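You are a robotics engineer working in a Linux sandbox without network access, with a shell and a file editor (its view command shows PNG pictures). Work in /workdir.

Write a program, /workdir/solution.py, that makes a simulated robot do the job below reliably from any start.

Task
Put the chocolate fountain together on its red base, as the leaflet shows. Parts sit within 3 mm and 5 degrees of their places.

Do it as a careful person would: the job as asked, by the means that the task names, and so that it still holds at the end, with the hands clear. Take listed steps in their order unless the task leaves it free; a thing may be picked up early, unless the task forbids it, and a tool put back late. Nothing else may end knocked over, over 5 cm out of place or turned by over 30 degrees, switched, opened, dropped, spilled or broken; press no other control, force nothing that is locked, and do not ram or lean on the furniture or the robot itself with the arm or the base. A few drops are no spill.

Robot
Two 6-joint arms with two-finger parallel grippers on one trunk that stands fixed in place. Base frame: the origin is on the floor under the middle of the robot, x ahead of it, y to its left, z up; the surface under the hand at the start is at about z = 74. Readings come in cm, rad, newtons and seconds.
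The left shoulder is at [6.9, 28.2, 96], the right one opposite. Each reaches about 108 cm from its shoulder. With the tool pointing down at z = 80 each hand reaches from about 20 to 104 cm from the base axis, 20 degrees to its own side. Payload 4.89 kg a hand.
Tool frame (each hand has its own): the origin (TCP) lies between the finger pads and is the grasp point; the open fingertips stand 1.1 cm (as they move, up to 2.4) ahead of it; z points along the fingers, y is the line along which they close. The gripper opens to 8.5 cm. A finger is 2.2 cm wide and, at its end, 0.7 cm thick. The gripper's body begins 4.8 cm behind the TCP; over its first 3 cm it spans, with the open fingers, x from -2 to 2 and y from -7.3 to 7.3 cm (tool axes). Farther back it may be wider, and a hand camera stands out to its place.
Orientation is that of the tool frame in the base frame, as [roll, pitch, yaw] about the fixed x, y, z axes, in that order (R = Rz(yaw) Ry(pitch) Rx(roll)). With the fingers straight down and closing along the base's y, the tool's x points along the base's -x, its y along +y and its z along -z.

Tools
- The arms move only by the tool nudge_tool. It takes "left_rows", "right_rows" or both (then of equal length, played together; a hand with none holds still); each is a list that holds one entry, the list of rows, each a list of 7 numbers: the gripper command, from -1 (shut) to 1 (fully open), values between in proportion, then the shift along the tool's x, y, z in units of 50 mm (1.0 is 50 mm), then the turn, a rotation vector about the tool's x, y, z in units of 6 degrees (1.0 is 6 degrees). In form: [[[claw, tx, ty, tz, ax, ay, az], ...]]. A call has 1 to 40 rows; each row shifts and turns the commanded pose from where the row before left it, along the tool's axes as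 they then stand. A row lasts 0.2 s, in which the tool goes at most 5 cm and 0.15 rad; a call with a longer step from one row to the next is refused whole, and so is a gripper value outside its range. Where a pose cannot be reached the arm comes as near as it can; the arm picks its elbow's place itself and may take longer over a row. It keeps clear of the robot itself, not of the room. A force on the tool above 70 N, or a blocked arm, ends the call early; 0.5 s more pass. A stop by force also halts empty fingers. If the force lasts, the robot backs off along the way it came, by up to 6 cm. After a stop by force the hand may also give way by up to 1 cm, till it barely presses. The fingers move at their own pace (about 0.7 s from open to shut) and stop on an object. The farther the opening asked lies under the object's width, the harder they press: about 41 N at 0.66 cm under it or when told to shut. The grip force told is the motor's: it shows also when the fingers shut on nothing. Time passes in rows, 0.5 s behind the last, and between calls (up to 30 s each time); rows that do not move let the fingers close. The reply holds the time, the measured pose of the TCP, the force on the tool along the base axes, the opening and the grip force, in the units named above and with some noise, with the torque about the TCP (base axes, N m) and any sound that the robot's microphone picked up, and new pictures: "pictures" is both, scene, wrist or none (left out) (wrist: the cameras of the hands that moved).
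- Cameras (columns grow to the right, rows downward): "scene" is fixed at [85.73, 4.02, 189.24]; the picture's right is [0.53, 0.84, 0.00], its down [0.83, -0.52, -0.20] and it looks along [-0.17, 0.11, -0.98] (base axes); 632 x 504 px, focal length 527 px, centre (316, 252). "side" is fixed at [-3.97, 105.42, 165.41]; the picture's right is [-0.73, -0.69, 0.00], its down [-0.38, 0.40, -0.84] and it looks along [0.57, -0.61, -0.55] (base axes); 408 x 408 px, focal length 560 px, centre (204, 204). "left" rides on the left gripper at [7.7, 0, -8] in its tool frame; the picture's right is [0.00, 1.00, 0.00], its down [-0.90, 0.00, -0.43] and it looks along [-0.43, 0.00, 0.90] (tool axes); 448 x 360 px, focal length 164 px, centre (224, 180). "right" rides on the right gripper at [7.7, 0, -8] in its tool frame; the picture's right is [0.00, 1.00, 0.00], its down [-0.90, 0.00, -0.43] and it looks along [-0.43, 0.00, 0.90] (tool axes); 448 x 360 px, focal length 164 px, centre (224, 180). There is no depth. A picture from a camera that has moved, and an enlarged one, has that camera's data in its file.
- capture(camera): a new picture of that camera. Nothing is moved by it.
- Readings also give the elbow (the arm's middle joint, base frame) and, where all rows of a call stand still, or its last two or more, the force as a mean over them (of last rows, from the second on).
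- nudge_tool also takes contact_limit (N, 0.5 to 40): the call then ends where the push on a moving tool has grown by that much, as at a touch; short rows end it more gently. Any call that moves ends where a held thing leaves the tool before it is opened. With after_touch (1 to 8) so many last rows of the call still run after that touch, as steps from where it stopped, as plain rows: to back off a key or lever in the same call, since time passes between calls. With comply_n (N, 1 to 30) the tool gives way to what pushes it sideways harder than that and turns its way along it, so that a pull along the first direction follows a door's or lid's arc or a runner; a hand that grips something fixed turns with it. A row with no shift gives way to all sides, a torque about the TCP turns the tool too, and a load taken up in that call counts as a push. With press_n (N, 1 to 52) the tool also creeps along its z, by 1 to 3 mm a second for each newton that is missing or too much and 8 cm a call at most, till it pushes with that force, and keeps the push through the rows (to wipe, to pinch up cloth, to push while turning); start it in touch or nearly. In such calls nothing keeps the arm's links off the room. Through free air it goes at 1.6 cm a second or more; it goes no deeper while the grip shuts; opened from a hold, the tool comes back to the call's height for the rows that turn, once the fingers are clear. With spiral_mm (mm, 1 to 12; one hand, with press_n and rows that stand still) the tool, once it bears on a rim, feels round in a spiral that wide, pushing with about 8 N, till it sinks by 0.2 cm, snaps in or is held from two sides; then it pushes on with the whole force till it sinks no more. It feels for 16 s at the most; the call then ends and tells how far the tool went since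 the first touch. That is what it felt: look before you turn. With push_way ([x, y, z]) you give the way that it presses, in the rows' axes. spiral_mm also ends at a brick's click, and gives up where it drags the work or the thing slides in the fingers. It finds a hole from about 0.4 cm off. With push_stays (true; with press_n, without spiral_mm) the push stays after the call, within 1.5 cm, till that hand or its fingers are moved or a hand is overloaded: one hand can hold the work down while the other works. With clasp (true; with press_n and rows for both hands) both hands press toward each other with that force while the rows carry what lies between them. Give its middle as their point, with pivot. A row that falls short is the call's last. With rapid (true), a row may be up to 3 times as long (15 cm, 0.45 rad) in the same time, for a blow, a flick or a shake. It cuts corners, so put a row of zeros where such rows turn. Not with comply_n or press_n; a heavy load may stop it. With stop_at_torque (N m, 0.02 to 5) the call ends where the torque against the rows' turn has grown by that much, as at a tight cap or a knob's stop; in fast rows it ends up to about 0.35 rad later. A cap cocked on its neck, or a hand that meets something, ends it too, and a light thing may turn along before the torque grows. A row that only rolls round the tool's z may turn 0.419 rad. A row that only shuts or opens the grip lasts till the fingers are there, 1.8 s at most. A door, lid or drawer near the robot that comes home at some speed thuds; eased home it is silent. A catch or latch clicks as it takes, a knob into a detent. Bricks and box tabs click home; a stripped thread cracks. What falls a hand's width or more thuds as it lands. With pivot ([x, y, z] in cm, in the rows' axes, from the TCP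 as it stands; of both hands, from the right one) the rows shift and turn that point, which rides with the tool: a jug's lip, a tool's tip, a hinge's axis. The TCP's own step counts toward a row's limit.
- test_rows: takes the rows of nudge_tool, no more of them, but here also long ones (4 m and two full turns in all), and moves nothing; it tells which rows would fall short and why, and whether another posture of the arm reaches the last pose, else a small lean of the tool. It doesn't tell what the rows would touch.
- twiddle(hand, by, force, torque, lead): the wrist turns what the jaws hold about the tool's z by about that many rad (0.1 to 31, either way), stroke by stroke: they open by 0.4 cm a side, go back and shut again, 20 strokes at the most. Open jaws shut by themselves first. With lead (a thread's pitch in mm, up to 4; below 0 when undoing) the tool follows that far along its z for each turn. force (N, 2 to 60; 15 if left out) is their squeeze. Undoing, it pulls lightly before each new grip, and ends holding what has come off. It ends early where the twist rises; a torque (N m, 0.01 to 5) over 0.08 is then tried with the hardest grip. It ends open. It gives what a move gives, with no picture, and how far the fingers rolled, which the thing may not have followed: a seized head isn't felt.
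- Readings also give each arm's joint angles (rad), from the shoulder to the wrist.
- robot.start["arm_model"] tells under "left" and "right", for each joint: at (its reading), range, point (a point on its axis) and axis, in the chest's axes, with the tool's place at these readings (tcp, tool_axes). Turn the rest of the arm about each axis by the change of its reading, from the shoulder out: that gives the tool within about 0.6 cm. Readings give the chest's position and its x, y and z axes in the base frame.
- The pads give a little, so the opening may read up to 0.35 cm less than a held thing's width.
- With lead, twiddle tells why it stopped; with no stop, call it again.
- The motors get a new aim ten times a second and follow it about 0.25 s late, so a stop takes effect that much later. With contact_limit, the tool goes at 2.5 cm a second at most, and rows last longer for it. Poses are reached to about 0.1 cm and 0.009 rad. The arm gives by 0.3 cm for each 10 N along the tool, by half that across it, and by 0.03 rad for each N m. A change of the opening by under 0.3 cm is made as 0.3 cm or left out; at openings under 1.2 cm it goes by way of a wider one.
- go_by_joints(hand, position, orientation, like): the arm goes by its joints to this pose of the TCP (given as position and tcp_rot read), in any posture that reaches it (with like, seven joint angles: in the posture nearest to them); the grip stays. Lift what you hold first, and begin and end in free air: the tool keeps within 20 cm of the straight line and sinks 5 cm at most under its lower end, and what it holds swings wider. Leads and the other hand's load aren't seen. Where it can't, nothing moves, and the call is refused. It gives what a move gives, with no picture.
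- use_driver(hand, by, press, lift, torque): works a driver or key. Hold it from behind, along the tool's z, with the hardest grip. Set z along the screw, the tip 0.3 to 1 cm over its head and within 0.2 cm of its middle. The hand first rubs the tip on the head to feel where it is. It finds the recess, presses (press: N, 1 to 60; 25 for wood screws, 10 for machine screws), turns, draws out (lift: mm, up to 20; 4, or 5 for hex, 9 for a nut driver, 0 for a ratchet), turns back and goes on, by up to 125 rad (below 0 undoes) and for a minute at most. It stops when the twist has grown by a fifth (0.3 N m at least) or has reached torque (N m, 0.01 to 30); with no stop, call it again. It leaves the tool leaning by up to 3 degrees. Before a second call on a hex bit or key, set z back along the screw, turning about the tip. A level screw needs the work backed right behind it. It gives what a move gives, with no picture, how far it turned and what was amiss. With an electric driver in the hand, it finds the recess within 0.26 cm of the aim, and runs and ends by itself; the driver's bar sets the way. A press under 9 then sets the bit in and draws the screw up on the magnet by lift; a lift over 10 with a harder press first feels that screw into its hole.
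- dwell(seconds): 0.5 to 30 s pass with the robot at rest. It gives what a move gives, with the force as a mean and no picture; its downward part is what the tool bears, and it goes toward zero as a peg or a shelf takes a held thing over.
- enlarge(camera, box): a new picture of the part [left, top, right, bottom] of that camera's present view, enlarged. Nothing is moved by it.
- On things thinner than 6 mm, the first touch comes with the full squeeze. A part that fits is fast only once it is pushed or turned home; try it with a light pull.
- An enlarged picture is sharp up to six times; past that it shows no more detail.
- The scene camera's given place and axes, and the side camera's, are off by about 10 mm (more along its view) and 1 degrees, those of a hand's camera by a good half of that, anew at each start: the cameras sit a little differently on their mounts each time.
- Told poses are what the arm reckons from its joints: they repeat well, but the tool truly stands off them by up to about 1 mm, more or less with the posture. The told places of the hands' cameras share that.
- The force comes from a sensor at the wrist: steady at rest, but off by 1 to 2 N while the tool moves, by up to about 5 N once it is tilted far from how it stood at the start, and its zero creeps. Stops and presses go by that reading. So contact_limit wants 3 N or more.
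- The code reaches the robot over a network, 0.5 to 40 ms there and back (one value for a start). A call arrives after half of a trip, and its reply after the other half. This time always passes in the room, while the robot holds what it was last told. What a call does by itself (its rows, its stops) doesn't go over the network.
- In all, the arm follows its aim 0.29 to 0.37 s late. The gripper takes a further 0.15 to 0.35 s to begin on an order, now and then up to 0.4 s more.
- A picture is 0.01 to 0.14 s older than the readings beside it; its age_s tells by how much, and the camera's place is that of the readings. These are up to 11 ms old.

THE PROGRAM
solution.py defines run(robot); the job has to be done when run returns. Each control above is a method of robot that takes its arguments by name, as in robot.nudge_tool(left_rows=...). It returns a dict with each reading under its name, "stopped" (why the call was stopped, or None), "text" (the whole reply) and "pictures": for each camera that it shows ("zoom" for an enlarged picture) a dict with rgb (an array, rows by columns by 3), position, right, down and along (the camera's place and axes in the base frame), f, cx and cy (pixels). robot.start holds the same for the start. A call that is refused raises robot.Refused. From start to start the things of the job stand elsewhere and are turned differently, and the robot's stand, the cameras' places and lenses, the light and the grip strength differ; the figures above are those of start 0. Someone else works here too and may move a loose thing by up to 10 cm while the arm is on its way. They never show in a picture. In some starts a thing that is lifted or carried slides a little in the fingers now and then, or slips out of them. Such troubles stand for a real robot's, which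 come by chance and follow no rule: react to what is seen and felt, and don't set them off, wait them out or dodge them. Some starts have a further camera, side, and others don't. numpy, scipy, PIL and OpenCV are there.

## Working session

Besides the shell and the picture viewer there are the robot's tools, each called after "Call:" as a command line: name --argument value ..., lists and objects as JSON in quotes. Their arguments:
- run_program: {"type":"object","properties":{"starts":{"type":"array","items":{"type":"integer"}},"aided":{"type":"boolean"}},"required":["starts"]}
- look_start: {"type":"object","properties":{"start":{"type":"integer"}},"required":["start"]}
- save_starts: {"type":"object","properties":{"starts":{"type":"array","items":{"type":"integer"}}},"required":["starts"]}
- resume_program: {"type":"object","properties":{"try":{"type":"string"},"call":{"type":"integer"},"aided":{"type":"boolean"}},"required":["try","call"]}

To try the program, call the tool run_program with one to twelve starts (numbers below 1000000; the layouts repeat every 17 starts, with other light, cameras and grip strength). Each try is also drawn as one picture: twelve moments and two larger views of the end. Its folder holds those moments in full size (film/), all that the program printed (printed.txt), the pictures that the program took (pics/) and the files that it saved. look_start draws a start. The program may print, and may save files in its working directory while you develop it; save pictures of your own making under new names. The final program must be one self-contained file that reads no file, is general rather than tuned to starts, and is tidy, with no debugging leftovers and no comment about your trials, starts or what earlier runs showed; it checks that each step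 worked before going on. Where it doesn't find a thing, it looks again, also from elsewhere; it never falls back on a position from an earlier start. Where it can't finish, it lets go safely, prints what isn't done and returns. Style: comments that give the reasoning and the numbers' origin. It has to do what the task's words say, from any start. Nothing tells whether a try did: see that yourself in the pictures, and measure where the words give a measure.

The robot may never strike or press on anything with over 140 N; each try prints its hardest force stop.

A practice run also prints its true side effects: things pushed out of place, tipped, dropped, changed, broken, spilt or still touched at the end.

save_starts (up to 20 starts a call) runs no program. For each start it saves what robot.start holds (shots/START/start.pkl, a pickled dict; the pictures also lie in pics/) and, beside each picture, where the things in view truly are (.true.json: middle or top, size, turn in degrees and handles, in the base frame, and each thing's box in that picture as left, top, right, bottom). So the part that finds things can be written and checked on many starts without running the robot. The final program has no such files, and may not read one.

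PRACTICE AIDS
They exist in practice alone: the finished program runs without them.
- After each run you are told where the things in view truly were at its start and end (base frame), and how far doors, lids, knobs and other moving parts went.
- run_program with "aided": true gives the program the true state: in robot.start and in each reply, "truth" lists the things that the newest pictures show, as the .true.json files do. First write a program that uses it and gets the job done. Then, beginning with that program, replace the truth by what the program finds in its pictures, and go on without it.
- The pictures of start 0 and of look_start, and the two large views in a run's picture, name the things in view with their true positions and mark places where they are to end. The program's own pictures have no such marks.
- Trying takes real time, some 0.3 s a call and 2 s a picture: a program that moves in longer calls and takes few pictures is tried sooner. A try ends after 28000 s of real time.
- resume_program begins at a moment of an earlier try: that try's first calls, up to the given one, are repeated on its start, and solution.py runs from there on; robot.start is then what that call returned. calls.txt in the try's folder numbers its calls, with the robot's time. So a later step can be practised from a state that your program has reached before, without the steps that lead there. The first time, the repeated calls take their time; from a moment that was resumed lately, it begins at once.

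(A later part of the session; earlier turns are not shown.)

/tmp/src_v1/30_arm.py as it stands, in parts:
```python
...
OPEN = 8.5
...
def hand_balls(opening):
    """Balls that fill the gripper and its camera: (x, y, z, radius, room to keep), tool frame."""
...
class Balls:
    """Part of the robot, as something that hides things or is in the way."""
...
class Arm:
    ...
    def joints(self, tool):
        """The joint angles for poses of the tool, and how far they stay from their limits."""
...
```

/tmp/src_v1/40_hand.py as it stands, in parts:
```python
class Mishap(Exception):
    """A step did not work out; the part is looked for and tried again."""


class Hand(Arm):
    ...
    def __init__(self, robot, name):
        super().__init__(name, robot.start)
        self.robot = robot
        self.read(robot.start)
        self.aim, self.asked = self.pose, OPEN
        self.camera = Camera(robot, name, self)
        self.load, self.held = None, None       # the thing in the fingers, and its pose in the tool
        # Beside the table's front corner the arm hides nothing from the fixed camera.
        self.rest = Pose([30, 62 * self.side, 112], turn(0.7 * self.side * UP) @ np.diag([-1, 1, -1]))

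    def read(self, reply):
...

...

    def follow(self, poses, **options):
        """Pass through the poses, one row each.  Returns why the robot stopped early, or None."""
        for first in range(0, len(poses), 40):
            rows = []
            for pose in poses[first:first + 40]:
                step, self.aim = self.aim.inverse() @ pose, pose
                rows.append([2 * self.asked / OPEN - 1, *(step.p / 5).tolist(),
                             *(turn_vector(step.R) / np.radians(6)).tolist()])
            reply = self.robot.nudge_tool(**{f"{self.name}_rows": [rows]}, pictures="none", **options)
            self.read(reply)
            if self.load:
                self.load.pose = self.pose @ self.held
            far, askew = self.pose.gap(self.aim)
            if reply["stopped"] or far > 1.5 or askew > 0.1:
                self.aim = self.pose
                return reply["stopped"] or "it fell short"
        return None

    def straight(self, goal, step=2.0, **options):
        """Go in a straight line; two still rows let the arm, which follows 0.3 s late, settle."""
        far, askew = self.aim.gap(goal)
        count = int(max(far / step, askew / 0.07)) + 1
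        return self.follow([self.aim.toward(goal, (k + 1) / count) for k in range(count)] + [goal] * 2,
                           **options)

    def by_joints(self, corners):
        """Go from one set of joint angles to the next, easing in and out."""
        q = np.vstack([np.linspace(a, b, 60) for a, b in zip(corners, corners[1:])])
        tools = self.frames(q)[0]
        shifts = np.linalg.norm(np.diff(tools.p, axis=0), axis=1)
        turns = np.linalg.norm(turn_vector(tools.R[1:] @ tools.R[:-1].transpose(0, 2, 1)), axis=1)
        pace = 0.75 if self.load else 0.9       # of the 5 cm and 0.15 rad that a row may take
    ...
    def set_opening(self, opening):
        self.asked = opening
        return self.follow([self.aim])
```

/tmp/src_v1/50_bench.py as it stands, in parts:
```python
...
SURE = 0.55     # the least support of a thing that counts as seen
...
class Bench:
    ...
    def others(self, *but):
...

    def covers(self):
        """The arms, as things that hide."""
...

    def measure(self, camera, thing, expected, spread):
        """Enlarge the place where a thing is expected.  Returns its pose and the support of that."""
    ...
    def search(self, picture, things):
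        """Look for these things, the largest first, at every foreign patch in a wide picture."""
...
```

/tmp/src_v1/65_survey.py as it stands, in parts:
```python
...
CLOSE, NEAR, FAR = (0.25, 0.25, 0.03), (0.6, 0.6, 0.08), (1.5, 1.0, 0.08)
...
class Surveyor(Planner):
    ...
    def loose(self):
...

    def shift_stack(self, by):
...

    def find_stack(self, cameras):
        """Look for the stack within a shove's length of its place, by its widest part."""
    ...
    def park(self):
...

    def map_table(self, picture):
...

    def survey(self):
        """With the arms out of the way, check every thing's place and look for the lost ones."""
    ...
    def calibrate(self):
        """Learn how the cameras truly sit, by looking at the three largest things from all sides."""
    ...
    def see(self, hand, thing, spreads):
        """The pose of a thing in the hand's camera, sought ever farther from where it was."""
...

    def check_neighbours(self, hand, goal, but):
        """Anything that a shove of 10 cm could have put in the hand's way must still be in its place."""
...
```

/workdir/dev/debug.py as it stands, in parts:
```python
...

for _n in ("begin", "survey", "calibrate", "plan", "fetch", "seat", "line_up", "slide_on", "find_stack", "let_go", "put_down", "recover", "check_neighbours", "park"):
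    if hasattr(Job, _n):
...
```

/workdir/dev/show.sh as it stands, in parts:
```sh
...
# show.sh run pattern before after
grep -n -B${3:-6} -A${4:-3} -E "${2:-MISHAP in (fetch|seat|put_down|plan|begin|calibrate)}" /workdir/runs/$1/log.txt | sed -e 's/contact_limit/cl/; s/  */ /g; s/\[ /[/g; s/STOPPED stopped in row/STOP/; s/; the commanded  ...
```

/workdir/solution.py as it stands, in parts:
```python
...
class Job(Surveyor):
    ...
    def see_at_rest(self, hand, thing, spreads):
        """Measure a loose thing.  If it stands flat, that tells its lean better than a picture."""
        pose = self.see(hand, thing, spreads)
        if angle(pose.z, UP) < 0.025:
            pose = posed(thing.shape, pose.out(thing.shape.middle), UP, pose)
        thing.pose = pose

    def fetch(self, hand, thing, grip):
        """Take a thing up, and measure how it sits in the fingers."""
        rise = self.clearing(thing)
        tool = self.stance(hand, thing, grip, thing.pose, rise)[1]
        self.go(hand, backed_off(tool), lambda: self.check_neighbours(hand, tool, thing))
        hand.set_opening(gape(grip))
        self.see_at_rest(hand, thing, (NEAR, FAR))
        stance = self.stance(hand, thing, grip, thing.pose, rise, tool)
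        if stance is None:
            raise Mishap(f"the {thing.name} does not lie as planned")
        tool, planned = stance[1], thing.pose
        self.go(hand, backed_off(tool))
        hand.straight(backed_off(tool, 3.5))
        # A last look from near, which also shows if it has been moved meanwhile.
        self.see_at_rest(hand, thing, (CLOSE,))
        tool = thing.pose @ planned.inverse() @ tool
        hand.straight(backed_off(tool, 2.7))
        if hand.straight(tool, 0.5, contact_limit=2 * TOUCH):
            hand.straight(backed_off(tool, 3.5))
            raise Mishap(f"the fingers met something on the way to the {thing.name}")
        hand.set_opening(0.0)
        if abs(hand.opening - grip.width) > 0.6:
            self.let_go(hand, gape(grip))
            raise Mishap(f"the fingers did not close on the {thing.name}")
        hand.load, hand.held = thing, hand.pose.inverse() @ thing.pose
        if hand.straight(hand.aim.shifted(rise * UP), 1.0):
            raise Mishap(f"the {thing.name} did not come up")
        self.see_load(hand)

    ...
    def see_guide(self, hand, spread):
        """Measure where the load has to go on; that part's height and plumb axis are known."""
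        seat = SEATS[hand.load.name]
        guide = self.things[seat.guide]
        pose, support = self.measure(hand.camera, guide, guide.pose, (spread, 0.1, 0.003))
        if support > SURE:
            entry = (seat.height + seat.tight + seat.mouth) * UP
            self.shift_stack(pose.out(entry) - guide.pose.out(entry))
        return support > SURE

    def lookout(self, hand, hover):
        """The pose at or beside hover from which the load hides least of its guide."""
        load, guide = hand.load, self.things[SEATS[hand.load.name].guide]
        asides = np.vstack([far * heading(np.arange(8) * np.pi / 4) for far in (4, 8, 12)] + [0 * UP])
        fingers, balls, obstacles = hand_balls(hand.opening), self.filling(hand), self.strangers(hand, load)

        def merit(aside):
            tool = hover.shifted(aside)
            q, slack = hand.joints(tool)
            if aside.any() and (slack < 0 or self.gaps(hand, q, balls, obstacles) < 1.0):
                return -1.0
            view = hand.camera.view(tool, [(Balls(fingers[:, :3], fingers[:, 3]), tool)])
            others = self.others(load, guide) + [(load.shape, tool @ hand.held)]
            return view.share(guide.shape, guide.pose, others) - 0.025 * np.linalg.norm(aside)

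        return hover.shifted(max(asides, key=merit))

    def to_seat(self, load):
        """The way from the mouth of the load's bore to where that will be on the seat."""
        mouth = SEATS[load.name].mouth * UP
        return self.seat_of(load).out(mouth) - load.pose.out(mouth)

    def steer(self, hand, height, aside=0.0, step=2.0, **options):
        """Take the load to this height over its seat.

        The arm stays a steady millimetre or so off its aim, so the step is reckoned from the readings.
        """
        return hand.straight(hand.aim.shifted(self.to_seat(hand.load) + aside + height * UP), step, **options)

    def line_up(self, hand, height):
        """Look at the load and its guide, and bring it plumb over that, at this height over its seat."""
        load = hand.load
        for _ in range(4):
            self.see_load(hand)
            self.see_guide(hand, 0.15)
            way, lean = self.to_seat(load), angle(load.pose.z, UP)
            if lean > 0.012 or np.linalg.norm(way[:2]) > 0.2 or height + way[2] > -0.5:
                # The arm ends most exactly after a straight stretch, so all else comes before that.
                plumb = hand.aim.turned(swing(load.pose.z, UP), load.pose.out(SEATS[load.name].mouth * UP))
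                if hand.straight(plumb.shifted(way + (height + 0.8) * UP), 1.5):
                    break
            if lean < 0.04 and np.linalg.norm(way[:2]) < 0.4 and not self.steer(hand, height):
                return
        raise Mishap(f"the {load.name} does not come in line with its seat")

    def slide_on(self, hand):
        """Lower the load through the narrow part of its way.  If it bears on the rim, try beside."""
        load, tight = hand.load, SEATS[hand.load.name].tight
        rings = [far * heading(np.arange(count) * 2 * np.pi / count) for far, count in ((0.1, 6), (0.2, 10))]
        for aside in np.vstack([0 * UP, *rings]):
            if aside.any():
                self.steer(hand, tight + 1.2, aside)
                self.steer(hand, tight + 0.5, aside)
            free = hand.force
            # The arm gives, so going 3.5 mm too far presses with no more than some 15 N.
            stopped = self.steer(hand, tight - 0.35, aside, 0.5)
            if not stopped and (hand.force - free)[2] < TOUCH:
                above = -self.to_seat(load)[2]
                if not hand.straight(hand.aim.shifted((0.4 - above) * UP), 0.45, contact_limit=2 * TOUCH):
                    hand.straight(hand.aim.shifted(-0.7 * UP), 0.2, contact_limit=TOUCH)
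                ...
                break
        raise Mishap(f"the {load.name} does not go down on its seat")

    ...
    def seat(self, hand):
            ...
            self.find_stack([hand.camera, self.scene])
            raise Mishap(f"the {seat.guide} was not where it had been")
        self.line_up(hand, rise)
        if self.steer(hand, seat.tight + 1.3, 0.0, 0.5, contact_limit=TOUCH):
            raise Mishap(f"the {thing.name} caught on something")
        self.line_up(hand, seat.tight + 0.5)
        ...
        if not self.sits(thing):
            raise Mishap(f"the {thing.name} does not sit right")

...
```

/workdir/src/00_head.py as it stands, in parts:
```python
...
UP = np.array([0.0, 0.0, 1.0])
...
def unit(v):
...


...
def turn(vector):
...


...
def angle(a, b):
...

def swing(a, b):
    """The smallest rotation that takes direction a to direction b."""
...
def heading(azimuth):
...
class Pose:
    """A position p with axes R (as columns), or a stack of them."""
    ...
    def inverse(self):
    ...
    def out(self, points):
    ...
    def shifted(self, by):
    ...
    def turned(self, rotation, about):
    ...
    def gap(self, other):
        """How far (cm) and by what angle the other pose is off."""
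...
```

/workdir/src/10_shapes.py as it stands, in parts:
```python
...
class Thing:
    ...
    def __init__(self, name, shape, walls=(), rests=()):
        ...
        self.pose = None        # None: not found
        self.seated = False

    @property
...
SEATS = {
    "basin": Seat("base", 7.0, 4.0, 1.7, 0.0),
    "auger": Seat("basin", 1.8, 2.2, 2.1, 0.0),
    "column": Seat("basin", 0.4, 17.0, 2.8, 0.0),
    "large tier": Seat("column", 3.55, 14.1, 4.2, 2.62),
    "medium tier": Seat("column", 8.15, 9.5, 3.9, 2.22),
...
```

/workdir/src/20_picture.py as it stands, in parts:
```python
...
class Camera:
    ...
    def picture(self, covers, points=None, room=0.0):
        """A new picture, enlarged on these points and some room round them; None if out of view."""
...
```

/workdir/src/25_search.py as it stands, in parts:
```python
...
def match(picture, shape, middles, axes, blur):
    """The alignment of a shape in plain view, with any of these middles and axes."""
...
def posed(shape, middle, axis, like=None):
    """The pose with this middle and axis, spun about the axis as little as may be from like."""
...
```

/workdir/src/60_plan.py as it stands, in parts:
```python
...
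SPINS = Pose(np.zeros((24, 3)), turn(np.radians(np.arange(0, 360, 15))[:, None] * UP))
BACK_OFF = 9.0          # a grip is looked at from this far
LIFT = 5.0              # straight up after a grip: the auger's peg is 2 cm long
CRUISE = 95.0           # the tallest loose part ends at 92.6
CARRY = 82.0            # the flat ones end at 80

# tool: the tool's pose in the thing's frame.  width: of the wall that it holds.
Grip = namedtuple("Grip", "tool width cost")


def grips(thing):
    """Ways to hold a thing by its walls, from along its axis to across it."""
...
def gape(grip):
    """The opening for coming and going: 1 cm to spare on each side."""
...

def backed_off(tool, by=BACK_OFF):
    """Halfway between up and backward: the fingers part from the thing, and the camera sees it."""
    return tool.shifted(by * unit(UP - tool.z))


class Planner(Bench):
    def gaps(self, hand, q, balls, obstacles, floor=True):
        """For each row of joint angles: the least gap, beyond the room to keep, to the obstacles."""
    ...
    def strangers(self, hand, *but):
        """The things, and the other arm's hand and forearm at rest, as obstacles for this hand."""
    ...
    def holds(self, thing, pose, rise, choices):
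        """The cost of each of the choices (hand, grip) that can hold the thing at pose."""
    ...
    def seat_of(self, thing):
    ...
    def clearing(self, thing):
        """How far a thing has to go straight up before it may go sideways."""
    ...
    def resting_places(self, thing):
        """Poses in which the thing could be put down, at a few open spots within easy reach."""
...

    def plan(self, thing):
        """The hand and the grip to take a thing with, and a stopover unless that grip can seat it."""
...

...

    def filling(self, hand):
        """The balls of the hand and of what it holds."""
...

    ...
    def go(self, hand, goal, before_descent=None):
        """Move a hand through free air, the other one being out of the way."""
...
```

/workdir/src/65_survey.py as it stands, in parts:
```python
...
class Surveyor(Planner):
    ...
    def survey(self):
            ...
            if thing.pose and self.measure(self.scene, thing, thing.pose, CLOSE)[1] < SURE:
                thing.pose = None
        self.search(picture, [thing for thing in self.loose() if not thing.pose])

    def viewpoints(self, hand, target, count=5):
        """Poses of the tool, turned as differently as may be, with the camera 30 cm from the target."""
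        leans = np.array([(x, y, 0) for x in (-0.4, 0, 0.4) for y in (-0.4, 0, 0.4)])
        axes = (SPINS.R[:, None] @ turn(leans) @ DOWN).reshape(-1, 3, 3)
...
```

```bash
cd /workdir && sed -e 's/contact_limit/cl/; s/  */ /g; s/\[ /[/g; s/STOPPED stopped in row/STOP/; s/; the commanded pose.*//; s/rot \[[^]]*\]//' runs/008_start0/log.txt | awk '/PLAN column/,/PLAN medium/' | cut -c1-170 | head -90
```

```text
[194.5 c144] PLAN column
[194.5 c144] plan: right 20 3.02 None cpu 2.9
[194.5 c144] FETCH right column 
[201.6 c145] right 13 rows at [78.58 -26.8 100.98] off [1.58 0.07 -0.01]mm  F [0.4 -0.1 -0.5] open 3.36 
[201.6 c145] CHECK_NEIGHBOURS right column
[203.2 c146] right 5 rows at [78.58 -26.79 100.97] off [1.58 0.17 -0.11]mm  F [0.3 0. -0.3] open 3.36 
[204.5 c147] right 1 rows at [78.58 -26.79 100.97] off [1.58 0.17 -0.11]mm  F [0.2 0.1 -0.1] open 5.04 
[204.5 c148] m073 right column s=0.87 n=447 sp=0.6 mid=[79.5 -28.54 83.81] d=[-0.05 -0.14 0.01] ax=[0.21 0.06 100. ] ERR [-0. -0.04 0.01] tilt 0
[207.1 c149] right 5 rows at [78.67 -26.81 100.94] off [1.66 0.08 -0.49]mm  F [0. -0.5 0.1] open 5.04 
[208.7 c150] right 5 rows at [79.14 -27.66 95.49] off [1.58 -0.14 -0.83]mm  F [0.5 0.2 0.4] open 5.04 
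[208.7 c151] m074 right column s=0.77 n=485 sp=0.25 mid=[79.52 -28.57 83.92] d=[0.02 -0.02 0.11] ax=[0.47 -0.21 100. ] ERR [0.02 -0.07 0.12] tilt 0
[210.6 c152] right 3 rows at [79.25 -27.7 94.84] off [1.76 0.89 -0.55]mm  F [-0.2 0.2 1. ] open 5.04 
[212.9 c153] right 8 rows {'cl': 8.0} at [79.46 -28.19 92.21] off [1.51 0.05 -0.26]mm  F [-0.4 -0.9 0.7] open 5.04 
[214.3 c154] right 1 rows at [79.46 -28.19 92.22] off [1.51 0.05 -0.16]mm  F [-0.5 -0.8 0.8] open 3.00 
[216.6 c155] right 8 rows at [79.47 -28.18 97.17] off [1.61 0.15 -0.66]mm  F [0. -0.4 -1.9] open 3.00 miss [-80.34 385.09 21.23]
[216.6 c156] m075 right column s=0.72 n=356 sp=0.25 mid=[79.54 -28.54 88.8 ] d=[0.01 0.01 -0.07] ax=[0.96 0.24 100. ] ERR [-0.06 -0.04 0. ] tilt 0
[216.6 c156] SEAT right
[222.1 c157] right 19 rows at [68.3 7.12 119.47] off [0.07 -0.57 0.09]mm  F [0.8 -0.3 -2. ] open 3.00 miss [29.02 28.82 -201.07]
[222.1 c158] m076 right basin s=0.75 n=470 sp=0.3 mid=[71.47 9.97 83.6 ] d=[-0.02 -0. 0.15] ax=[0.04 -0.03 100. ] ERR [-0.03 -0.03 -0. ] tilt 0
[222.1 c158] LINE_UP right 19.3
[222.1 c159] m077 right column s=0.71 n=353 sp=0.25 mid=[68.63 7.13 111.09] d=[-0. 0.04 -0.01] ax=[0.64 -0.26 100. ] ERR [0.03 0.03 -0.01] tilt 0
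[222.1 c160] m078 right basin s=0.75 n=489 sp=0.15 mid=[71.47 9.97 83.6 ] d=[-0. 0. 0.16] ax=[0.04 -0.03 100. ] ERR [-0.03 -0.03 0. ] tilt 0
[225.1 c161] right 5 rows at [71.05 10. 119.48] off [-0.32 -0.38 0.18]mm  F [-0.2 -0.1 -2.3] open 3.00 miss [0.29 -0.16 -201.09]
[225.1 c162] m079 right column s=0.71 n=357 sp=0.25 mid=[71.46 9.98 111.1 ] d=[0.02 0. -0. ] ax=[-0.1 0.09 100. ] ERR [0.06 -0.02 -0. ] tilt 0
[225.1 c163] m080 right basin s=0.82 n=469 sp=0.15 mid=[71.49 9.99 83.61] d=[0.02 0.02 0.17] ax=[0.05 -0.01 100. ] ERR [-0.01 -0.01 0.01] tilt 0
[227.3 c164] right 3 rows at [71.17 9.93 118.69] off [0.6 -1.2 0.33]mm  F [0.4 0.3 -1. ] open 3.00 miss [-0.92 0.82 -193.15]
[234.6 c165] right 33 rows {'cl': 4.0} at [71.17 10.04 103.5 ] off [1.52 -0.92 0.59]mm  F [0.3 0.1 -1.6] open 3.00 miss [-0.92 -0.28 -41.25]
[234.6 c165] LINE_UP right 3.3
[234.6 c166] m081 right column s=0.77 n=356 sp=0.25 mid=[71.52 10.01 95.14] d=[-0.06 -0.01 0.02] ax=[-0.17 0.05 100. ] ERR [0.02 0.01 0.04] tilt 0
[234.6 c167] m082 right basin s=0.80 n=437 sp=0.15 mid=[71.5 9.97 83.61] d=[0. -0.02 0.17] ax=[0. 0. 100.] ERR [-0. -0.03 0.01] tilt 0
[236.8 c168] right 3 rows at [71.01 9.98 102.62] off [0.31 -1.18 0.24]mm  F [0.9 0.5 -1.5] open 3.00 miss [1.21 0.26 -32.65]
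[236.8 c168] SLIDE_ON right
[238.2 c169] right 4 rows at [71.2 10.03 101.81] off [1.01 -0.93 0.3 ]mm  F [0.5 0.1 -1.6] open 3.00 miss [-0.69 -0.24 -24.55]
[240.3 c170] right 7 rows {'cl': 8.0} at [71.2 10.03 99.76] off [1.01 -0.93 0.35]mm  F [0.1 -0.1 -1.6] open 3.00 miss [-0.69 -0.24 -4.05]
[241.6 c171] STOP 4 (right hand): the force on the tool changed by as much as was asked
[241.6 c171] right 6 rows {'cl': 4.0} at [71.23 10.04 99.61] off [1.31 -0.83 5.85]mm  F [0.4 0.1 0.8] open 3.00 stopped in row 4 (right h miss [-0.99 -0.34 -2.55]
[241.6 c171] LET_GO right 5.0
[242.9 c172] right 1 rows at [71.24 10.04 99.61] off [0.1 0. 0. ]mm  F [0.3 0.2 0.1] open 5.04 
[244.6 c173] right 5 rows at [70.82 10.05 101.6 ] off [-0.61 0.16 0.21]mm  F [0.2 0.2 -0.9] open 5.04 
[246.4 c174] right 6 rows at [69.64 10.01 108.47] off [-0.19 -0.03 -0.02]mm  F [0.4 0.6 -0.8] open 5.04 
[246.4 c175] m083 right column s=0.69 n=434 sp=0.25 mid=[71.65 10.01 91.5 ] d=[0.07 0. 0.25] ax=[0.26 -0.13 100. ] ERR [0.05 0.01 0.3 ] tilt 0
[246.4 c175] MISHAP in seat the column does not sit right
[246.4 c175] RECOVER
[246.4 c175] SURVEY
[246.4 c175] PARK
[254.6 c176] right 33 rows at [29.84 -61.98 111.86] off [-1.6 0.2 -1.4]mm  F [0.5 0.2 -0.4] open 5.04 
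[254.6 c177] FIND_STACK 
[254.6 c179] m084 scene basin s=0.93 n=715 sp=0.5 mid=[71.49 10.07 83.62] d=[-0.01 -0.04 0.18] ax=[0.78 0.09 100. ] ERR [-0.01 0.07 0.02] tilt 0
[254.6 c180] m085 scene large tier s=0.98 n=352 sp=0.25 mid=[76.9 30.09 77.12] d=[-0.01 0. -0.1 ] ax=[0.45 0.27 100. ] ERR [-0.1 0.09 -0.08] tilt 0
[254.6 c181] m086 scene medium tier s=0.98 n=283 sp=0.25 mid=[65.37 43.55 77.02] d=[-0.01 0.01 -0.03] ax=[0.49 0.41 100. ] ERR [-0.13 0.05 0.02] tilt 0
[254.6 c182] m087 scene small tier s=0.92 n=233 sp=0.25 mid=[55.75 26.56 76.14] d=[0.07 -0.06 0.29] ax=[-23.69 -0.03 97.15] ERR [-0.25 0.16 -0.66] tilt 14
[254.6 c183] m088 scene column s=0.83 n=462 sp=0.25 mid=[71.61 10.07 91.45] d=[-0.04 0.05 -0.05] ax=[0.52 -0.09 100. ] ERR [0.01 0.07 0.25] tilt 0
[254.6 c184] m089 scene crown s=0.91 n=281 sp=0.25 mid=[78.37 51.74 76.74] d=[0. 0.01 -0.01] ax=[0.5 -0.27 100. ] ERR [-0.13 0.04 0.04] tilt 0
[254.6 c185] PLAN column
[254.6 c185] plan: left 0 3.02 None cpu 2.8
[254.6 c185] FETCH left column 
[265.5 c186] left 21 rows at [71.67 10.05 109.07] off [-0.1 0.52 1.78]mm  F [0. 0.4 0.1] open 8.51 
[265.5 c186] CHECK_NEIGHBOURS left column
[265.5 c187] m090 left small tier s=0.95 n=217 sp=0.6 mid=[55.83 26.48 76.84] d=[0.15 -0.14 0.99] ax=[-24.17 -0.23 97.04] ERR [-0.17 0.08 0.04] tilt 14
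[267.6 c188] left 5 rows at [71.68 10.07 109.06] off [-0. 0.72 1.68]mm  F [0.1 0.4 -0.2] open 8.51 
[269.1 c189] left 1 rows at [71.68 10.07 109.06] off [-0. 0.72 1.68]mm  F [0. 0.3 -0.3] open 5.04 
[269.1 c190] m091 left column s=0.76 n=415 sp=0.6 mid=[71.37 10.08 91.33] d=[-0.27 0.07 -0.17] ax=[-0.13 -0.08 100. ] ERR [-0.23 0.08 0.13] tilt 0
[271.6 c191] left 5 rows at [71.36 10.11 108.91] off [-0.13 0.29 1.86]mm  F [-0.1 0.5 -0.2] open 5.04 
[273.2 c192] left 5 rows at [71.38 10.09 103.4 ] off [0.07 0.09 1.76]mm  F [0.1 -0.3 0.2] open 5.04 
[273.2 c193] m092 left column s=0.72 n=396 sp=0.25 mid=[71.42 10.05 91.17] d=[0.05 -0.03 -0.16] ax=[0.24 -0.22 100. ] ERR [-0.18 0.05 -0.03] tilt 0
[274.9 c194] left 3 rows at [71.37 10.08 102.46] off [-0.55 0.34 1.96]mm  F [0.1 0.3 0.9] open 5.04 
[277.2 c195] left 8 rows {'cl': 8.0} at [71.43 10.04 99.78] off [0.05 -0.06 2.16]mm  F [0.1 0.3 0.3] open 5.04 
[278.6 c196] left 1 rows at [71.44 10.05 99.79] off [0.15 0.04 2.26]mm  F [0.1 0.3 0.5] open 3.08 
[283.5 c197] left 21 rows at [71.41 10.08 118.56] off [-0.15 0.34 2.04]mm  F [0. 0.4 -2.1] open 3.08 miss [0.85 -0.04 -189.5 ]
[283.5 c198] m093 left column s=0.76 n=307 sp=0.25 mid=[71.37 10. 109.96] d=[-0.03 -0.07 0.02] ax=[0.13 -0.55 100. ] ERR [-0.13 0. -0.04] tilt 0
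[283.5 c198] SEAT left
[286.0 c199] left 5 rows at [71.51 10.25 119.85] off [-0.01 0.53 1.62]mm  F [0. 0.2 -1.9] open 3.08 miss [-0.12 0.61 -202.63]
[286.0 c200] m094 left basin s=0.81 n=491 sp=0.3 mid=[71.32 10.06 83.61] d=[-0.16 -0.01 0.17] ax=[0.1 0.01 100. ] ERR [-0.18 0.06 0.01] tilt 0
[286.0 c200] LINE_UP left 19.3
[286.0 c201] m095 left column s=0.76 n=319 sp=0.25 mid=[71.47 10.07 111.28] d=[-0.01 -0. 0.02] ax=[-0.14 0.72 100. ] ERR [-0.13 -0.03 -0.02] tilt 1
[286.0 c202] m096 left basin s=0.82 n=497 sp=0.15 mid=[71.32 10.07 83.61] d=[-0. 0. 0.17] ax=[0.12 0.03 100. ] ERR [-0.18 0.07 0.01] tilt 0
[288.7 c203] left 3 rows at [71.29 10.4 118.9 ] off [-0.56 1.39 1.97]mm  F [0.2 0.1 -1.4] open 3.08 miss [0.55 -0.87 -193.35]
[296.0 c204] left 33 rows {'cl': 4.0} at [71.34 10.19 103.67] off [-0.61 0.16 2.02]mm  F [-0.3 0.6 -1.8] open 3.08 miss [0.05 1.23 -41.05]
[296.0 c204] LINE_UP left 3.3
[296.0 c205] m097 left column s=0.80 n=305 sp=0.25 mid=[71.29 10.02 95.11] d=[-0.01 0.01 0.01] ax=[-0.18 0.68 100. ] ERR [-0.21 0.02 0.01] tilt 1
[296.0 c206] m098 left basin s=0.90 n=467 sp=0.15 mid=[71.33 10.05 83.61] d=[0.01 -0.01 0.17] ax=[0.03 0.06 100. ] ERR [-0.17 0.05 0.01] tilt 0
[298.2 c207] left 3 rows at [71.4 10.24 102.92] off [-0.2 -0.28 2.66]mm  F [-0.1 0.5 -1.8] open 3.08 miss [-0.41 0.44 -33.63]
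[298.2 c207] SLIDE_ON left
[299.6 c208] left 4 rows at [71.31 10.3 102.01] off [-0.69 -0.12 2.69]mm  F [0. 0.3 -1.6] open 3.08 miss [0.49 -0.16 -24.53]
[301.7 c209] left 7 rows {'cl': 8.0} at [71.31 10.24 99.96] off [-0.69 -0.72 2.72]mm  F [0.1 0.1 -1.6] open 3.08 miss [0.49 0.44 -4.03]
[303.0 c210] STOP 4 (left hand): the force on the tool changed by as much as was asked
[303.0 c210] left 6 rows {'cl': 4.0} at [71.32 10.19 99.77] off [-0.59 -1.22 7.82]mm  F [0.3 0.3 0.4] open 3.08 stopped in row 4 (left ha miss [0.14 0.7 -2.13]
[303.0 c210] LET_GO left 5.08
[304.3 c211] left 1 rows at [71.24 10.27 99.79] off [-0.8 0.8 0.2]mm  F [0. 0.1 0.2] open 5.12 
[305.9 c212] left 5 rows at [71.23 10.25 101.74] off [-0.89 0.47 -0.3 ]mm  F [0. 0.3 -0.3] open 5.12 
```

```bash
cd /workdir && python3 - <<'P'
import re
def sub(path, old, new):
    s=open(path).read()
    assert s.count(old)==1, (path, old[:50], s.count(old))
    open(path,'w').write(s.replace(old,new))

# ---- hand: notice a lost load
sub('src/40_hand.py','''            if self.load:
                self.load.pose = self.pose @ self.held
            far, askew = self.pose.gap(self.aim)
            if reply["stopped"] or far > 1.5 or askew > 0.1:
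                self.aim = self.pose
                return reply["stopped"] or "it fell short"
        return None
''','''            far, askew = self.pose.gap(self.aim)
            stopped = reply["stopped"] or ("it fell short" if far > 1.5 or askew > 0.1 else None)
            if stopped:
                self.aim = self.pose
            if self.load:
                self.check_load(stopped or "")
            if stopped:
                return stopped
        return None

    def check_load(self, stopped):
        """Carry the load's pose along.  If it is lost, the fingers may now be on its guide instead."""
        load = self.load
        load.pose = self.pose @ self.held
        if "left the tool" in stopped or self.opening < 2 * min(load.walls)[0] - 0.6:
            load.pose, load.fell = None, True
            self.let_go()
            raise Mishap(f"the {load.name} slipped out of the fingers")
''')
sub('src/40_hand.py','''        return self.follow([self.aim])''','''        self.follow([self.aim])

    def let_go(self):
        """Open as wide as on the way in, and back off, slowly at first."""
        self.load = None
        self.set_opening(self.gape)
        self.straight(backed_off(self.aim, 2.0), 0.7)
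        self.straight(backed_off(self.aim, BACK_OFF - 2.0))''')
sub('src/40_hand.py','''        self.aim, self.asked = self.pose, OPEN
''','''        self.aim, self.asked, self.gape = self.pose, OPEN, OPEN
''')
sub('src/40_hand.py','''class Mishap(Exception):''','''BACK_OFF = 9.0          # a grip is looked at from this far


def backed_off(tool, by=BACK_OFF):
    """Halfway between up and backward: the fingers part from the thing, and the camera sees it."""
    return tool.shifted(by * unit(UP - tool.z))


class Mishap(Exception):''')
sub('src/60_plan.py','''def backed_off(tool, by=BACK_OFF):
    """Halfway between up and backward: the fingers part from the thing, and the camera sees it."""
    return tool.shifted(by * unit(UP - tool.z))


''','')
sub('src/60_plan.py','''BACK_OFF = 9.0          # a grip is looked at from this far
''','')
sub('src/10_shapes.py','''        self.seated = False
''','''        self.seated = self.fell = False
''')

# ---- plan with the grip as held
s=open('src/60_plan.py').read()
a=s.index('    def plan(self, thing):'); b=s.index('    def filling(self, hand):')
s=s[:a]+'''    def plan(self, thing, taken=None):
        """The hand and the grip to take a thing with, and a stopover unless that grip can seat it.

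        taken: the (hand, grip) that it already hangs in; then it is the stopover that is wanted.
        """
        def cheapest(first, second):
            return min(((first[choice] + second[choice] + choice[1].cost, choice)
                        for choice in first if choice in second), key=lambda item: item[0],
                       default=(np.inf, None))

        choices = [(hand, grip) for grip in grips(thing) for hand in self.hands]
        start = {taken: 0.0} if taken else self.holds(thing, thing.pose, self.clearing(thing), choices)
        goal = self.holds(thing, self.seat_of(thing), SEATS[thing.name].free + 2.0, choices)
        best = (*cheapest(start, goal), None)
        for pose in self.resting_places(thing) if start and best[1] is None else ():
            cost, choice = cheapest(start, self.holds(thing, pose, LIFT, start))
            if cost < best[0]:
                onward, _ = cheapest(self.holds(thing, pose, LIFT, goal), goal)
                if angle(pose.z, UP) < angle(thing.pose.z, UP) - 1.0:
                    onward = min(onward, 20.0)      # an overturned part is righted in two goes
                if cost + onward < best[0]:
                    best = cost + onward, choice, pose
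        if best[1] is None:
            raise Mishap(f"no hand can take the {thing.name} to its seat")
        return (*best[1], best[2])

'''+s[b:]
open('src/60_plan.py','w').write(s)

# ---- survey
sub('src/65_survey.py','''                thing.pose = None
        self.search(picture, [thing for thing in self.loose() if not thing.pose])
''','''                thing.pose = None
            if thing.fell and not thing.pose:
                pose, support = self.measure(self.scene, thing, self.seat_of(thing), NEAR)
                thing.pose = pose if support > SURE else None
        self.search(picture, [thing for thing in self.loose() if not thing.pose])
''')
P
cat > src/70_job.py <<'P'
# ---------------------------------------------------------------------------------------------
# The job
# ---------------------------------------------------------------------------------------------

TOUCH = 4.0     # N: the force reading is off by up to 2 N while the tool moves
TRIES = 10      # for each part


class Job(Surveyor):
    setbacks = 0        # since the load was taken up

    def begin(self):
        if self.board is None:
            # The hands start well above all the parts, and their way to the rest leads upward.
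            for hand in self.hands:
                hand.by_joints([hand.q, hand.joints(hand.rest)[0]])
            self.map_table(self.scene.picture(self.covers()))
            self.survey()
        if not self.things["base"].pose:
            raise Mishap("the base is not to be seen")
        self.calibrate()
        self.things["base"].seated = True

    def see_at_rest(self, hand, thing, spreads):
        """Measure a loose thing.  If it stands flat, that tells its lean better than a picture."""
        pose = self.see(hand, thing, spreads)
        if angle(pose.z, UP) < 0.025:
            pose = posed(thing.shape, pose.out(thing.shape.middle), UP, pose)
        thing.pose = pose

    def fetch(self, hand, thing, grip):
        """Take a thing up, unless a close look shows that it is on its seat."""
        rise = self.clearing(thing)
        tool = self.stance(hand, thing, grip, thing.pose, rise)[1]
        self.go(hand, backed_off(tool), lambda: self.check_neighbours(hand, tool, thing))
        hand.gape = gape(grip)
        hand.set_opening(hand.gape)
        self.see_at_rest(hand, thing, (NEAR, FAR))
        if self.sits(thing):
            return
        stance = self.stance(hand, thing, grip, thing.pose, rise, tool)
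        if stance is None:
            raise Mishap(f"the {thing.name} does not lie as planned")
        tool, planned = stance[1], thing.pose
        self.go(hand, backed_off(tool))
        hand.straight(backed_off(tool, 3.5))
        # A last look from near, which also shows if it has been moved meanwhile.
        self.see_at_rest(hand, thing, (CLOSE,))
        tool = thing.pose @ planned.inverse() @ tool
        hand.straight(backed_off(tool, 2.7))
        if hand.straight(tool, 0.5, contact_limit=2 * TOUCH):
            hand.straight(backed_off(tool, 3.5))
            raise Mishap(f"the fingers met something on the way to the {thing.name}")
        hand.set_opening(0.0)
        if abs(hand.opening - grip.width) > 0.6:
            hand.let_go()
            raise Mishap(f"the fingers did not close on the {thing.name}")
        hand.load, hand.held, self.setbacks = thing, hand.pose.inverse() @ thing.pose, 0
        if hand.straight(hand.aim.shifted(rise * UP), 1.0):
            raise Mishap(f"the {thing.name} did not come up")

    def see_load(self, hand):
        """Measure how the load sits in the fingers."""
        load = hand.load
        try:
            load.pose = self.see(hand, load, (CLOSE, (0.5, 0.5, 0.2)))
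        except Mishap:
            # It may have slid between the pads, or swung about the line that joins them.
            moves = np.mgrid[-2:2.1:0.5, -2:2.1:0.04, -2:2.1:0.5].reshape(3, -1).T
            poses = hand.pose @ Pose(moves * [1, 0, 1], turn(moves * [0, 1, 0])) @ hand.held
            scores = match(hand.camera.picture(self.covers()), load.shape,
                           (poses @ Pose(load.shape.middle)).p, poses.z, 2)
            load.pose = poses[scores.argmax()]
            load.pose = self.see(hand, load, (NEAR, FAR))
        hand.held = hand.pose.inverse() @ load.pose

    def see_guide(self, hand, spread):
        """Measure where the load has to go on; that part's height and plumb axis are known."""
        seat = SEATS[hand.load.name]
        guide, entry = self.things[seat.guide], (seat.height + seat.tight + seat.mouth) * UP
        pose, support = self.measure(hand.camera, guide, guide.pose, (spread, 0.1, 0.003))
        shift = pose.out(entry) - guide.pose.out(entry)
        # Past the load little of it shows, so an unexpected shift needs better support.
        seen = support > SURE + 0.15 * (np.linalg.norm(shift[:2]) > 1.7 * spread)
        if seen:
            self.shift_stack(shift)
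        return seen

    def lookout(self, hand, hover):
        """The pose at or beside hover from which the load hides least of its guide."""
        load, guide = hand.load, self.things[SEATS[hand.load.name].guide]
        asides = np.vstack([far * heading(np.arange(8) * np.pi / 4) for far in (4, 8, 12)] + [0 * UP])
        fingers, balls, obstacles = hand_balls(hand.opening), self.filling(hand), self.strangers(hand, load)

        def share(aside):
            tool = hover.shifted(aside)
            q, slack = hand.joints(tool)
            if aside.any() and (slack < 0 or self.gaps(hand, q, balls, obstacles) < 1.0):
                return -1.0
            view = hand.camera.view(tool, [(Balls(fingers[:, :3], fingers[:, 3]), tool)])
            return view.share(guide.shape, guide.pose, self.others(load, guide) + [(load.shape, tool @ hand.held)])

        shares = np.array([share(aside) for aside in asides])
        merits = shares / max(shares.max(), 0.01) - 0.04 * np.linalg.norm(asides, axis=1)
        return hover.shifted(asides[merits.argmax()])

    def to_seat(self, load):
        """The way from the mouth of the load's bore to where that will be on the seat."""
        mouth = SEATS[load.name].mouth * UP
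        return self.seat_of(load).out(mouth) - load.pose.out(mouth)

    def steer(self, hand, height, aside=0.0, step=2.0, **options):
        """Take the load to this height over its seat.

        The arm stays a steady millimetre or so off its aim, so the step is reckoned from the readings.
        """
        return hand.straight(hand.aim.shifted(self.to_seat(hand.load) + aside + height * UP), step, **options)

    def line_up(self, hand, height):
        """Look at the load and its guide, and bring it plumb over that, at this height over its seat."""
        load = hand.load
        for _ in range(4):
            self.see_load(hand)
            self.see_guide(hand, 0.15)
            way, lean = self.to_seat(load), angle(load.pose.z, UP)
            if lean > 0.3:
                break
            if lean > 0.012 or np.linalg.norm(way[:2]) > 0.2 or height + way[2] > -0.5:
                # The arm ends most exactly after a straight stretch, so all else comes before that.
                plumb = hand.aim.turned(swing(load.pose.z, UP), load.pose.out(SEATS[load.name].mouth * UP))
                if hand.straight(plumb.shifted(way + (height + 0.8) * UP), 1.5):
                    break
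            if lean < 0.04 and np.linalg.norm(way[:2]) < 0.4 and not self.steer(hand, height):
                return
        raise Mishap(f"the {load.name} does not come in line with its seat")

    def slide_on(self, hand):
        """Lower the load through the narrow part of its way.  If it bears on the rim, try beside."""
        load, tight = hand.load, SEATS[hand.load.name].tight
        rings = [far * heading(np.arange(count) * 2 * np.pi / count) for far, count in ((0.1, 6), (0.2, 10))]
        for aside in np.vstack([0 * UP, *rings]):
            if aside.any():
                self.steer(hand, tight + 1.2, aside)
                self.steer(hand, tight + 0.5, aside)
            free = hand.force
            # The arm gives, so going 3.5 mm too far presses with no more than some 15 N.
            if self.steer(hand, tight - 0.35, aside, 0.5):
                break
            if (hand.force - free)[2] < TOUCH:
                down = hand.aim.shifted(self.to_seat(load)[2] * UP)
                if not (hand.straight(down.shifted(0.4 * UP), 0.45, contact_limit=2 * TOUCH)
                        or hand.straight(down.shifted(-0.8 * UP), 0.2, contact_limit=TOUCH)):
                    raise Mishap(f"the {load.name} meets no seat")
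                if self.to_seat(load)[2] > -0.4:
                    return
            # An early touch may also mean that the load has slid in the fingers.
            self.see_load(hand)
            if self.to_seat(load)[2] > -0.3:
                return
        raise Mishap(f"the {load.name} does not go down on its seat")

    def seat(self, hand, tool):
        """Put the load on its seat, which takes the tool to about this pose, and see that it sits."""
        thing, seat = hand.load, SEATS[hand.load.name]
        self.go(hand, self.lookout(hand, tool.shifted((seat.free + 2.8) * UP)))
        if not (self.see_guide(hand, 0.3) or self.see_guide(hand, 1.0)):
            self.find_stack([hand.camera, self.scene])
            raise Mishap(f"the {seat.guide} was not where it had been")
        self.line_up(hand, seat.free + 2.0)
        if self.steer(hand, seat.tight + 1.3, 0.0, 0.5, contact_limit=TOUCH):
            raise Mishap(f"the {thing.name} caught on something")
        self.line_up(hand, seat.tight + 0.5)
        self.slide_on(hand)
        hand.let_go()
        thing.pose = self.see(hand, thing, (CLOSE, NEAR))
        if not self.sits(thing):
            raise Mishap(f"the {thing.name} does not sit right")

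    def sits(self, thing):
        """Count the thing as seated if it is seen at its seat.

        The guides leave it 1 mm of play; if it has caught on one, it stands over 1 cm too high.
        """
        off = thing.middle - self.seat_of(thing).out(thing.shape.middle)
        if np.linalg.norm(off[:2]) < 0.35 and abs(off[2]) < 0.5 and angle(thing.pose.z, UP) < np.radians(4):
            thing.pose, thing.seated = self.seat_of(thing).shifted(off * [1, 1, 0]), True
        return thing.seated

    def put_down(self, hand, grip, pose):
        thing = hand.load
        tool = self.stance(hand, thing, grip, pose, LIFT)[1]
        self.go(hand, tool.shifted(LIFT * UP), lambda: self.check_neighbours(hand, tool, thing))
        self.see_load(hand)
        tool = posed(thing.shape, pose.out(thing.shape.middle), pose.z, thing.pose) @ hand.held.inverse()
        hand.straight(tool.shifted(1.5 * UP))
        hand.straight(tool.shifted(-0.8 * UP), 0.25, contact_limit=TOUCH)
        hand.let_go()
        self.see_at_rest(hand, thing, (NEAR, FAR))

    def work_on(self, thing):
        """Take a part as far toward its seat as one grip allows."""
        if thing.name == "base":
            return self.begin()
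        if not thing.pose:
            raise Mishap(f"the {thing.name} is not to be seen")
        if not any(hand.load for hand in self.hands):
            hand, grip, _ = self.plan(thing)
            self.fetch(hand, thing, grip)
        for hand in self.hands:
            if hand.load:
                self.see_load(hand)
                grip = Grip(hand.held.inverse(), hand.opening, 0.0)
                stance = self.stance(hand, thing, grip, self.seat_of(thing), SEATS[thing.name].free + 2.0)
                if stance and self.setbacks < 3:
                    self.seat(hand, stance[1])
                else:
                    self.put_down(*self.plan(thing, (hand, grip)))

    def recover(self):
        """After a mishap: lift a load clear of the stack, or else look round afresh."""
        for hand in self.hands:
            if hand.load:
                self.setbacks += 1
                hand.straight(hand.aim.shifted(self.clearing(hand.load) * UP), 0.5, contact_limit=3 * TOUCH)
                return
        if self.board:
            self.survey()

    def assemble(self):
        troubled = False
        for name in ("base", *SEATS):
            thing = self.things[name]
            for _ in range(TRIES):
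                try:
                    if troubled:
                        self.recover()
                    troubled = False
                    self.work_on(thing)
                except Mishap as mishap:
                    print(mishap)
                    troubled = True
                if thing.seated:
                    break
            else:
                raise Mishap(f"the {name} is not in place")
        self.park()


def run(robot):
    job = Job(robot)
    try:
        job.assemble()
    except Mishap as mishap:
        print(mishap)
P
sed -i 's/"find_stack", "let_go", /"find_stack", /' dev/debug.py
./build.sh dev/debug.py; cat dev/t_survey.py dev/t_plan.py
```

```text
1815 solution.py
from fake import *
ims=[];log=[]
_m=Bench.measure
def m(self,cam,thing,exp,spread):
    r=_m(self,cam,thing,exp,spread);log.append((thing.name,r[0].out(thing.shape.middle),angle(r[0].z,UP),r[1]));return r
Bench.measure=m
for i in map(int,sys.argv[1:] or range(17)):
    f=Fake(i);b=Bench(f);tr=truth(i);tr['stand']={'centre':np.array(tr['auger']['centre'])-[0,0,7.1],'tilt':0}
    for h in b.hands: h.q=h.joints(h.rest)[0]
    p=b.scene.picture(b.covers());b.board=find_board(p);L=b.things['leaflet'];t=time.time()
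    L.pose=find_leaflet(p,L.shape,b.colours(p)[1],b.board)
    out=f"{i} leaf {(L.pose.p-tr['leaflet']['centre'])[:2].round(0) if 'leaflet' in tr else b.board.into(L.pose.p)[:2].round(0)} {turn_vector(L.pose.R)[2]:.2f}"
    log.clear();b.search(p,[b.things[n] for n in BY_SIZE])
    for n in BY_SIZE:
        T=b.things[n]
        out+=f" |{n[:3]}"
        for _,mid,a,s in [l for l in log if l[0][:len(n)]==n]:
            ok=np.linalg.norm((mid-tr[n]['centre'])[:2])<4.5 and abs(np.degrees(a)-tr[n]['tilt'])<15
            out+=f" {'' if ok else 'x'}{s*100:.0f}"
        if T.pose is None or np.linalg.norm(T.middle-tr[n]['centre'])>4.5: out+=' MISS'
    print(out,round(time.time()-t),f.n,flush=True)
    im=draw(p,b.others(L),spacing=4)
    cv2.polylines(im,[p.project(L.pose.out(L.shape.face(np.array([-1,1,1,-1]),np.array([0,0,1,1])))).astype(np.int32)],True,(255,0,0));ims.append(im)
sheet(ims,'../pics/a.png',5,(400,320),sys.argv[1:] or list(range(17)))
from fake import *
def setup(i):
    f=Fake(i);b=Planner(f);tr=truth(i)
    for h in b.hands: h.pose=h.aim=f.tool[h.name]=h.rest;h.q=h.joints(h.rest)[0]
    p=b.scene.picture(b.covers());b.board=find_board(p);L=b.things['leaflet']
    L.pose=find_leaflet(p,L.shape,b.colours(p)[1],b.board)
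    fn=f'survey{i}.pkl'
    if not os.path.exists(fn):
        b.search(p,[b.things[n] for n in BY_SIZE]);pickle.dump({n:b.things[n].pose.z for n in BY_SIZE},open(fn,'wb'))
    ax=pickle.load(open(fn,'rb'))
    for n in BY_SIZE: b.things[n].pose=posed(b.things[n].shape,np.array(tr[n]['centre']),ax[n] if tr[n]['tilt']>3 else UP)
    b.things['stand'].pose=b.things['auger'].pose.shifted(-.6*UP);b.things['base'].seated=True
    return f,b
def lean(g): return round(np.degrees(np.arctan2(g.tool.z[0],-g.tool.z[2])))
if __name__=='__main__':
  for i in map(int,sys.argv[1:] or range(17)):
    f,b=setup(i);out=f'{i}';t=time.time()
    for n in SEATS:
        T=b.things[n]
        try:
            while not T.seated:
                h,g,stop=b.plan(T)
                c,tool=b.stance(h,T,g,T.pose,LIFT);b.go(h,backed_off(tool));h.set_opening(gape(g));h.straight(tool)
                h.load,h.held=T,h.pose.inverse()@T.pose;h.set_opening(g.width);h.straight(tool.shifted(LIFT*UP))
                goal,rise=(stop,LIFT) if stop else (b.seat_of(T),SEATS[n].free+2)
                c2,tool=b.stance(h,T,g,goal,rise);W=h.frames(np.array(b.route(h,tool.shifted(rise*UP))))[0].p;out+=' '+'>'.join(f'{w[2]:.0f}' for w in W)*(n in('column','large tier'));b.go(h,tool.shifted(rise*UP));h.straight(tool)
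                h.load=None;h.set_opening(gape(g));h.straight(backed_off(tool));T.seated=not stop
                out+=(n=='column')*f" |{n[:3]} {h.name[0]}{lean(g)}/{g.width/2:.1f} {c:.1f} {c2:.1f}"+(f" via {T.middle.round(0)}{T.pose.z.round(1)}" if stop else '')
        except Mishap as e:
            out+=f' |{n} FAIL {e}';h.load=None;T.pose=b.seat_of(T);T.seated=True
    print(out,f'{f.rows*.2:.0f}s cpu {time.time()-t:.0f}',flush=True)
```

```bash
cd /workdir; cd dev && (timeout 3000 python3 t_survey.py > survey_out.txt 2>&1 &)
```

```text
(no output)
```

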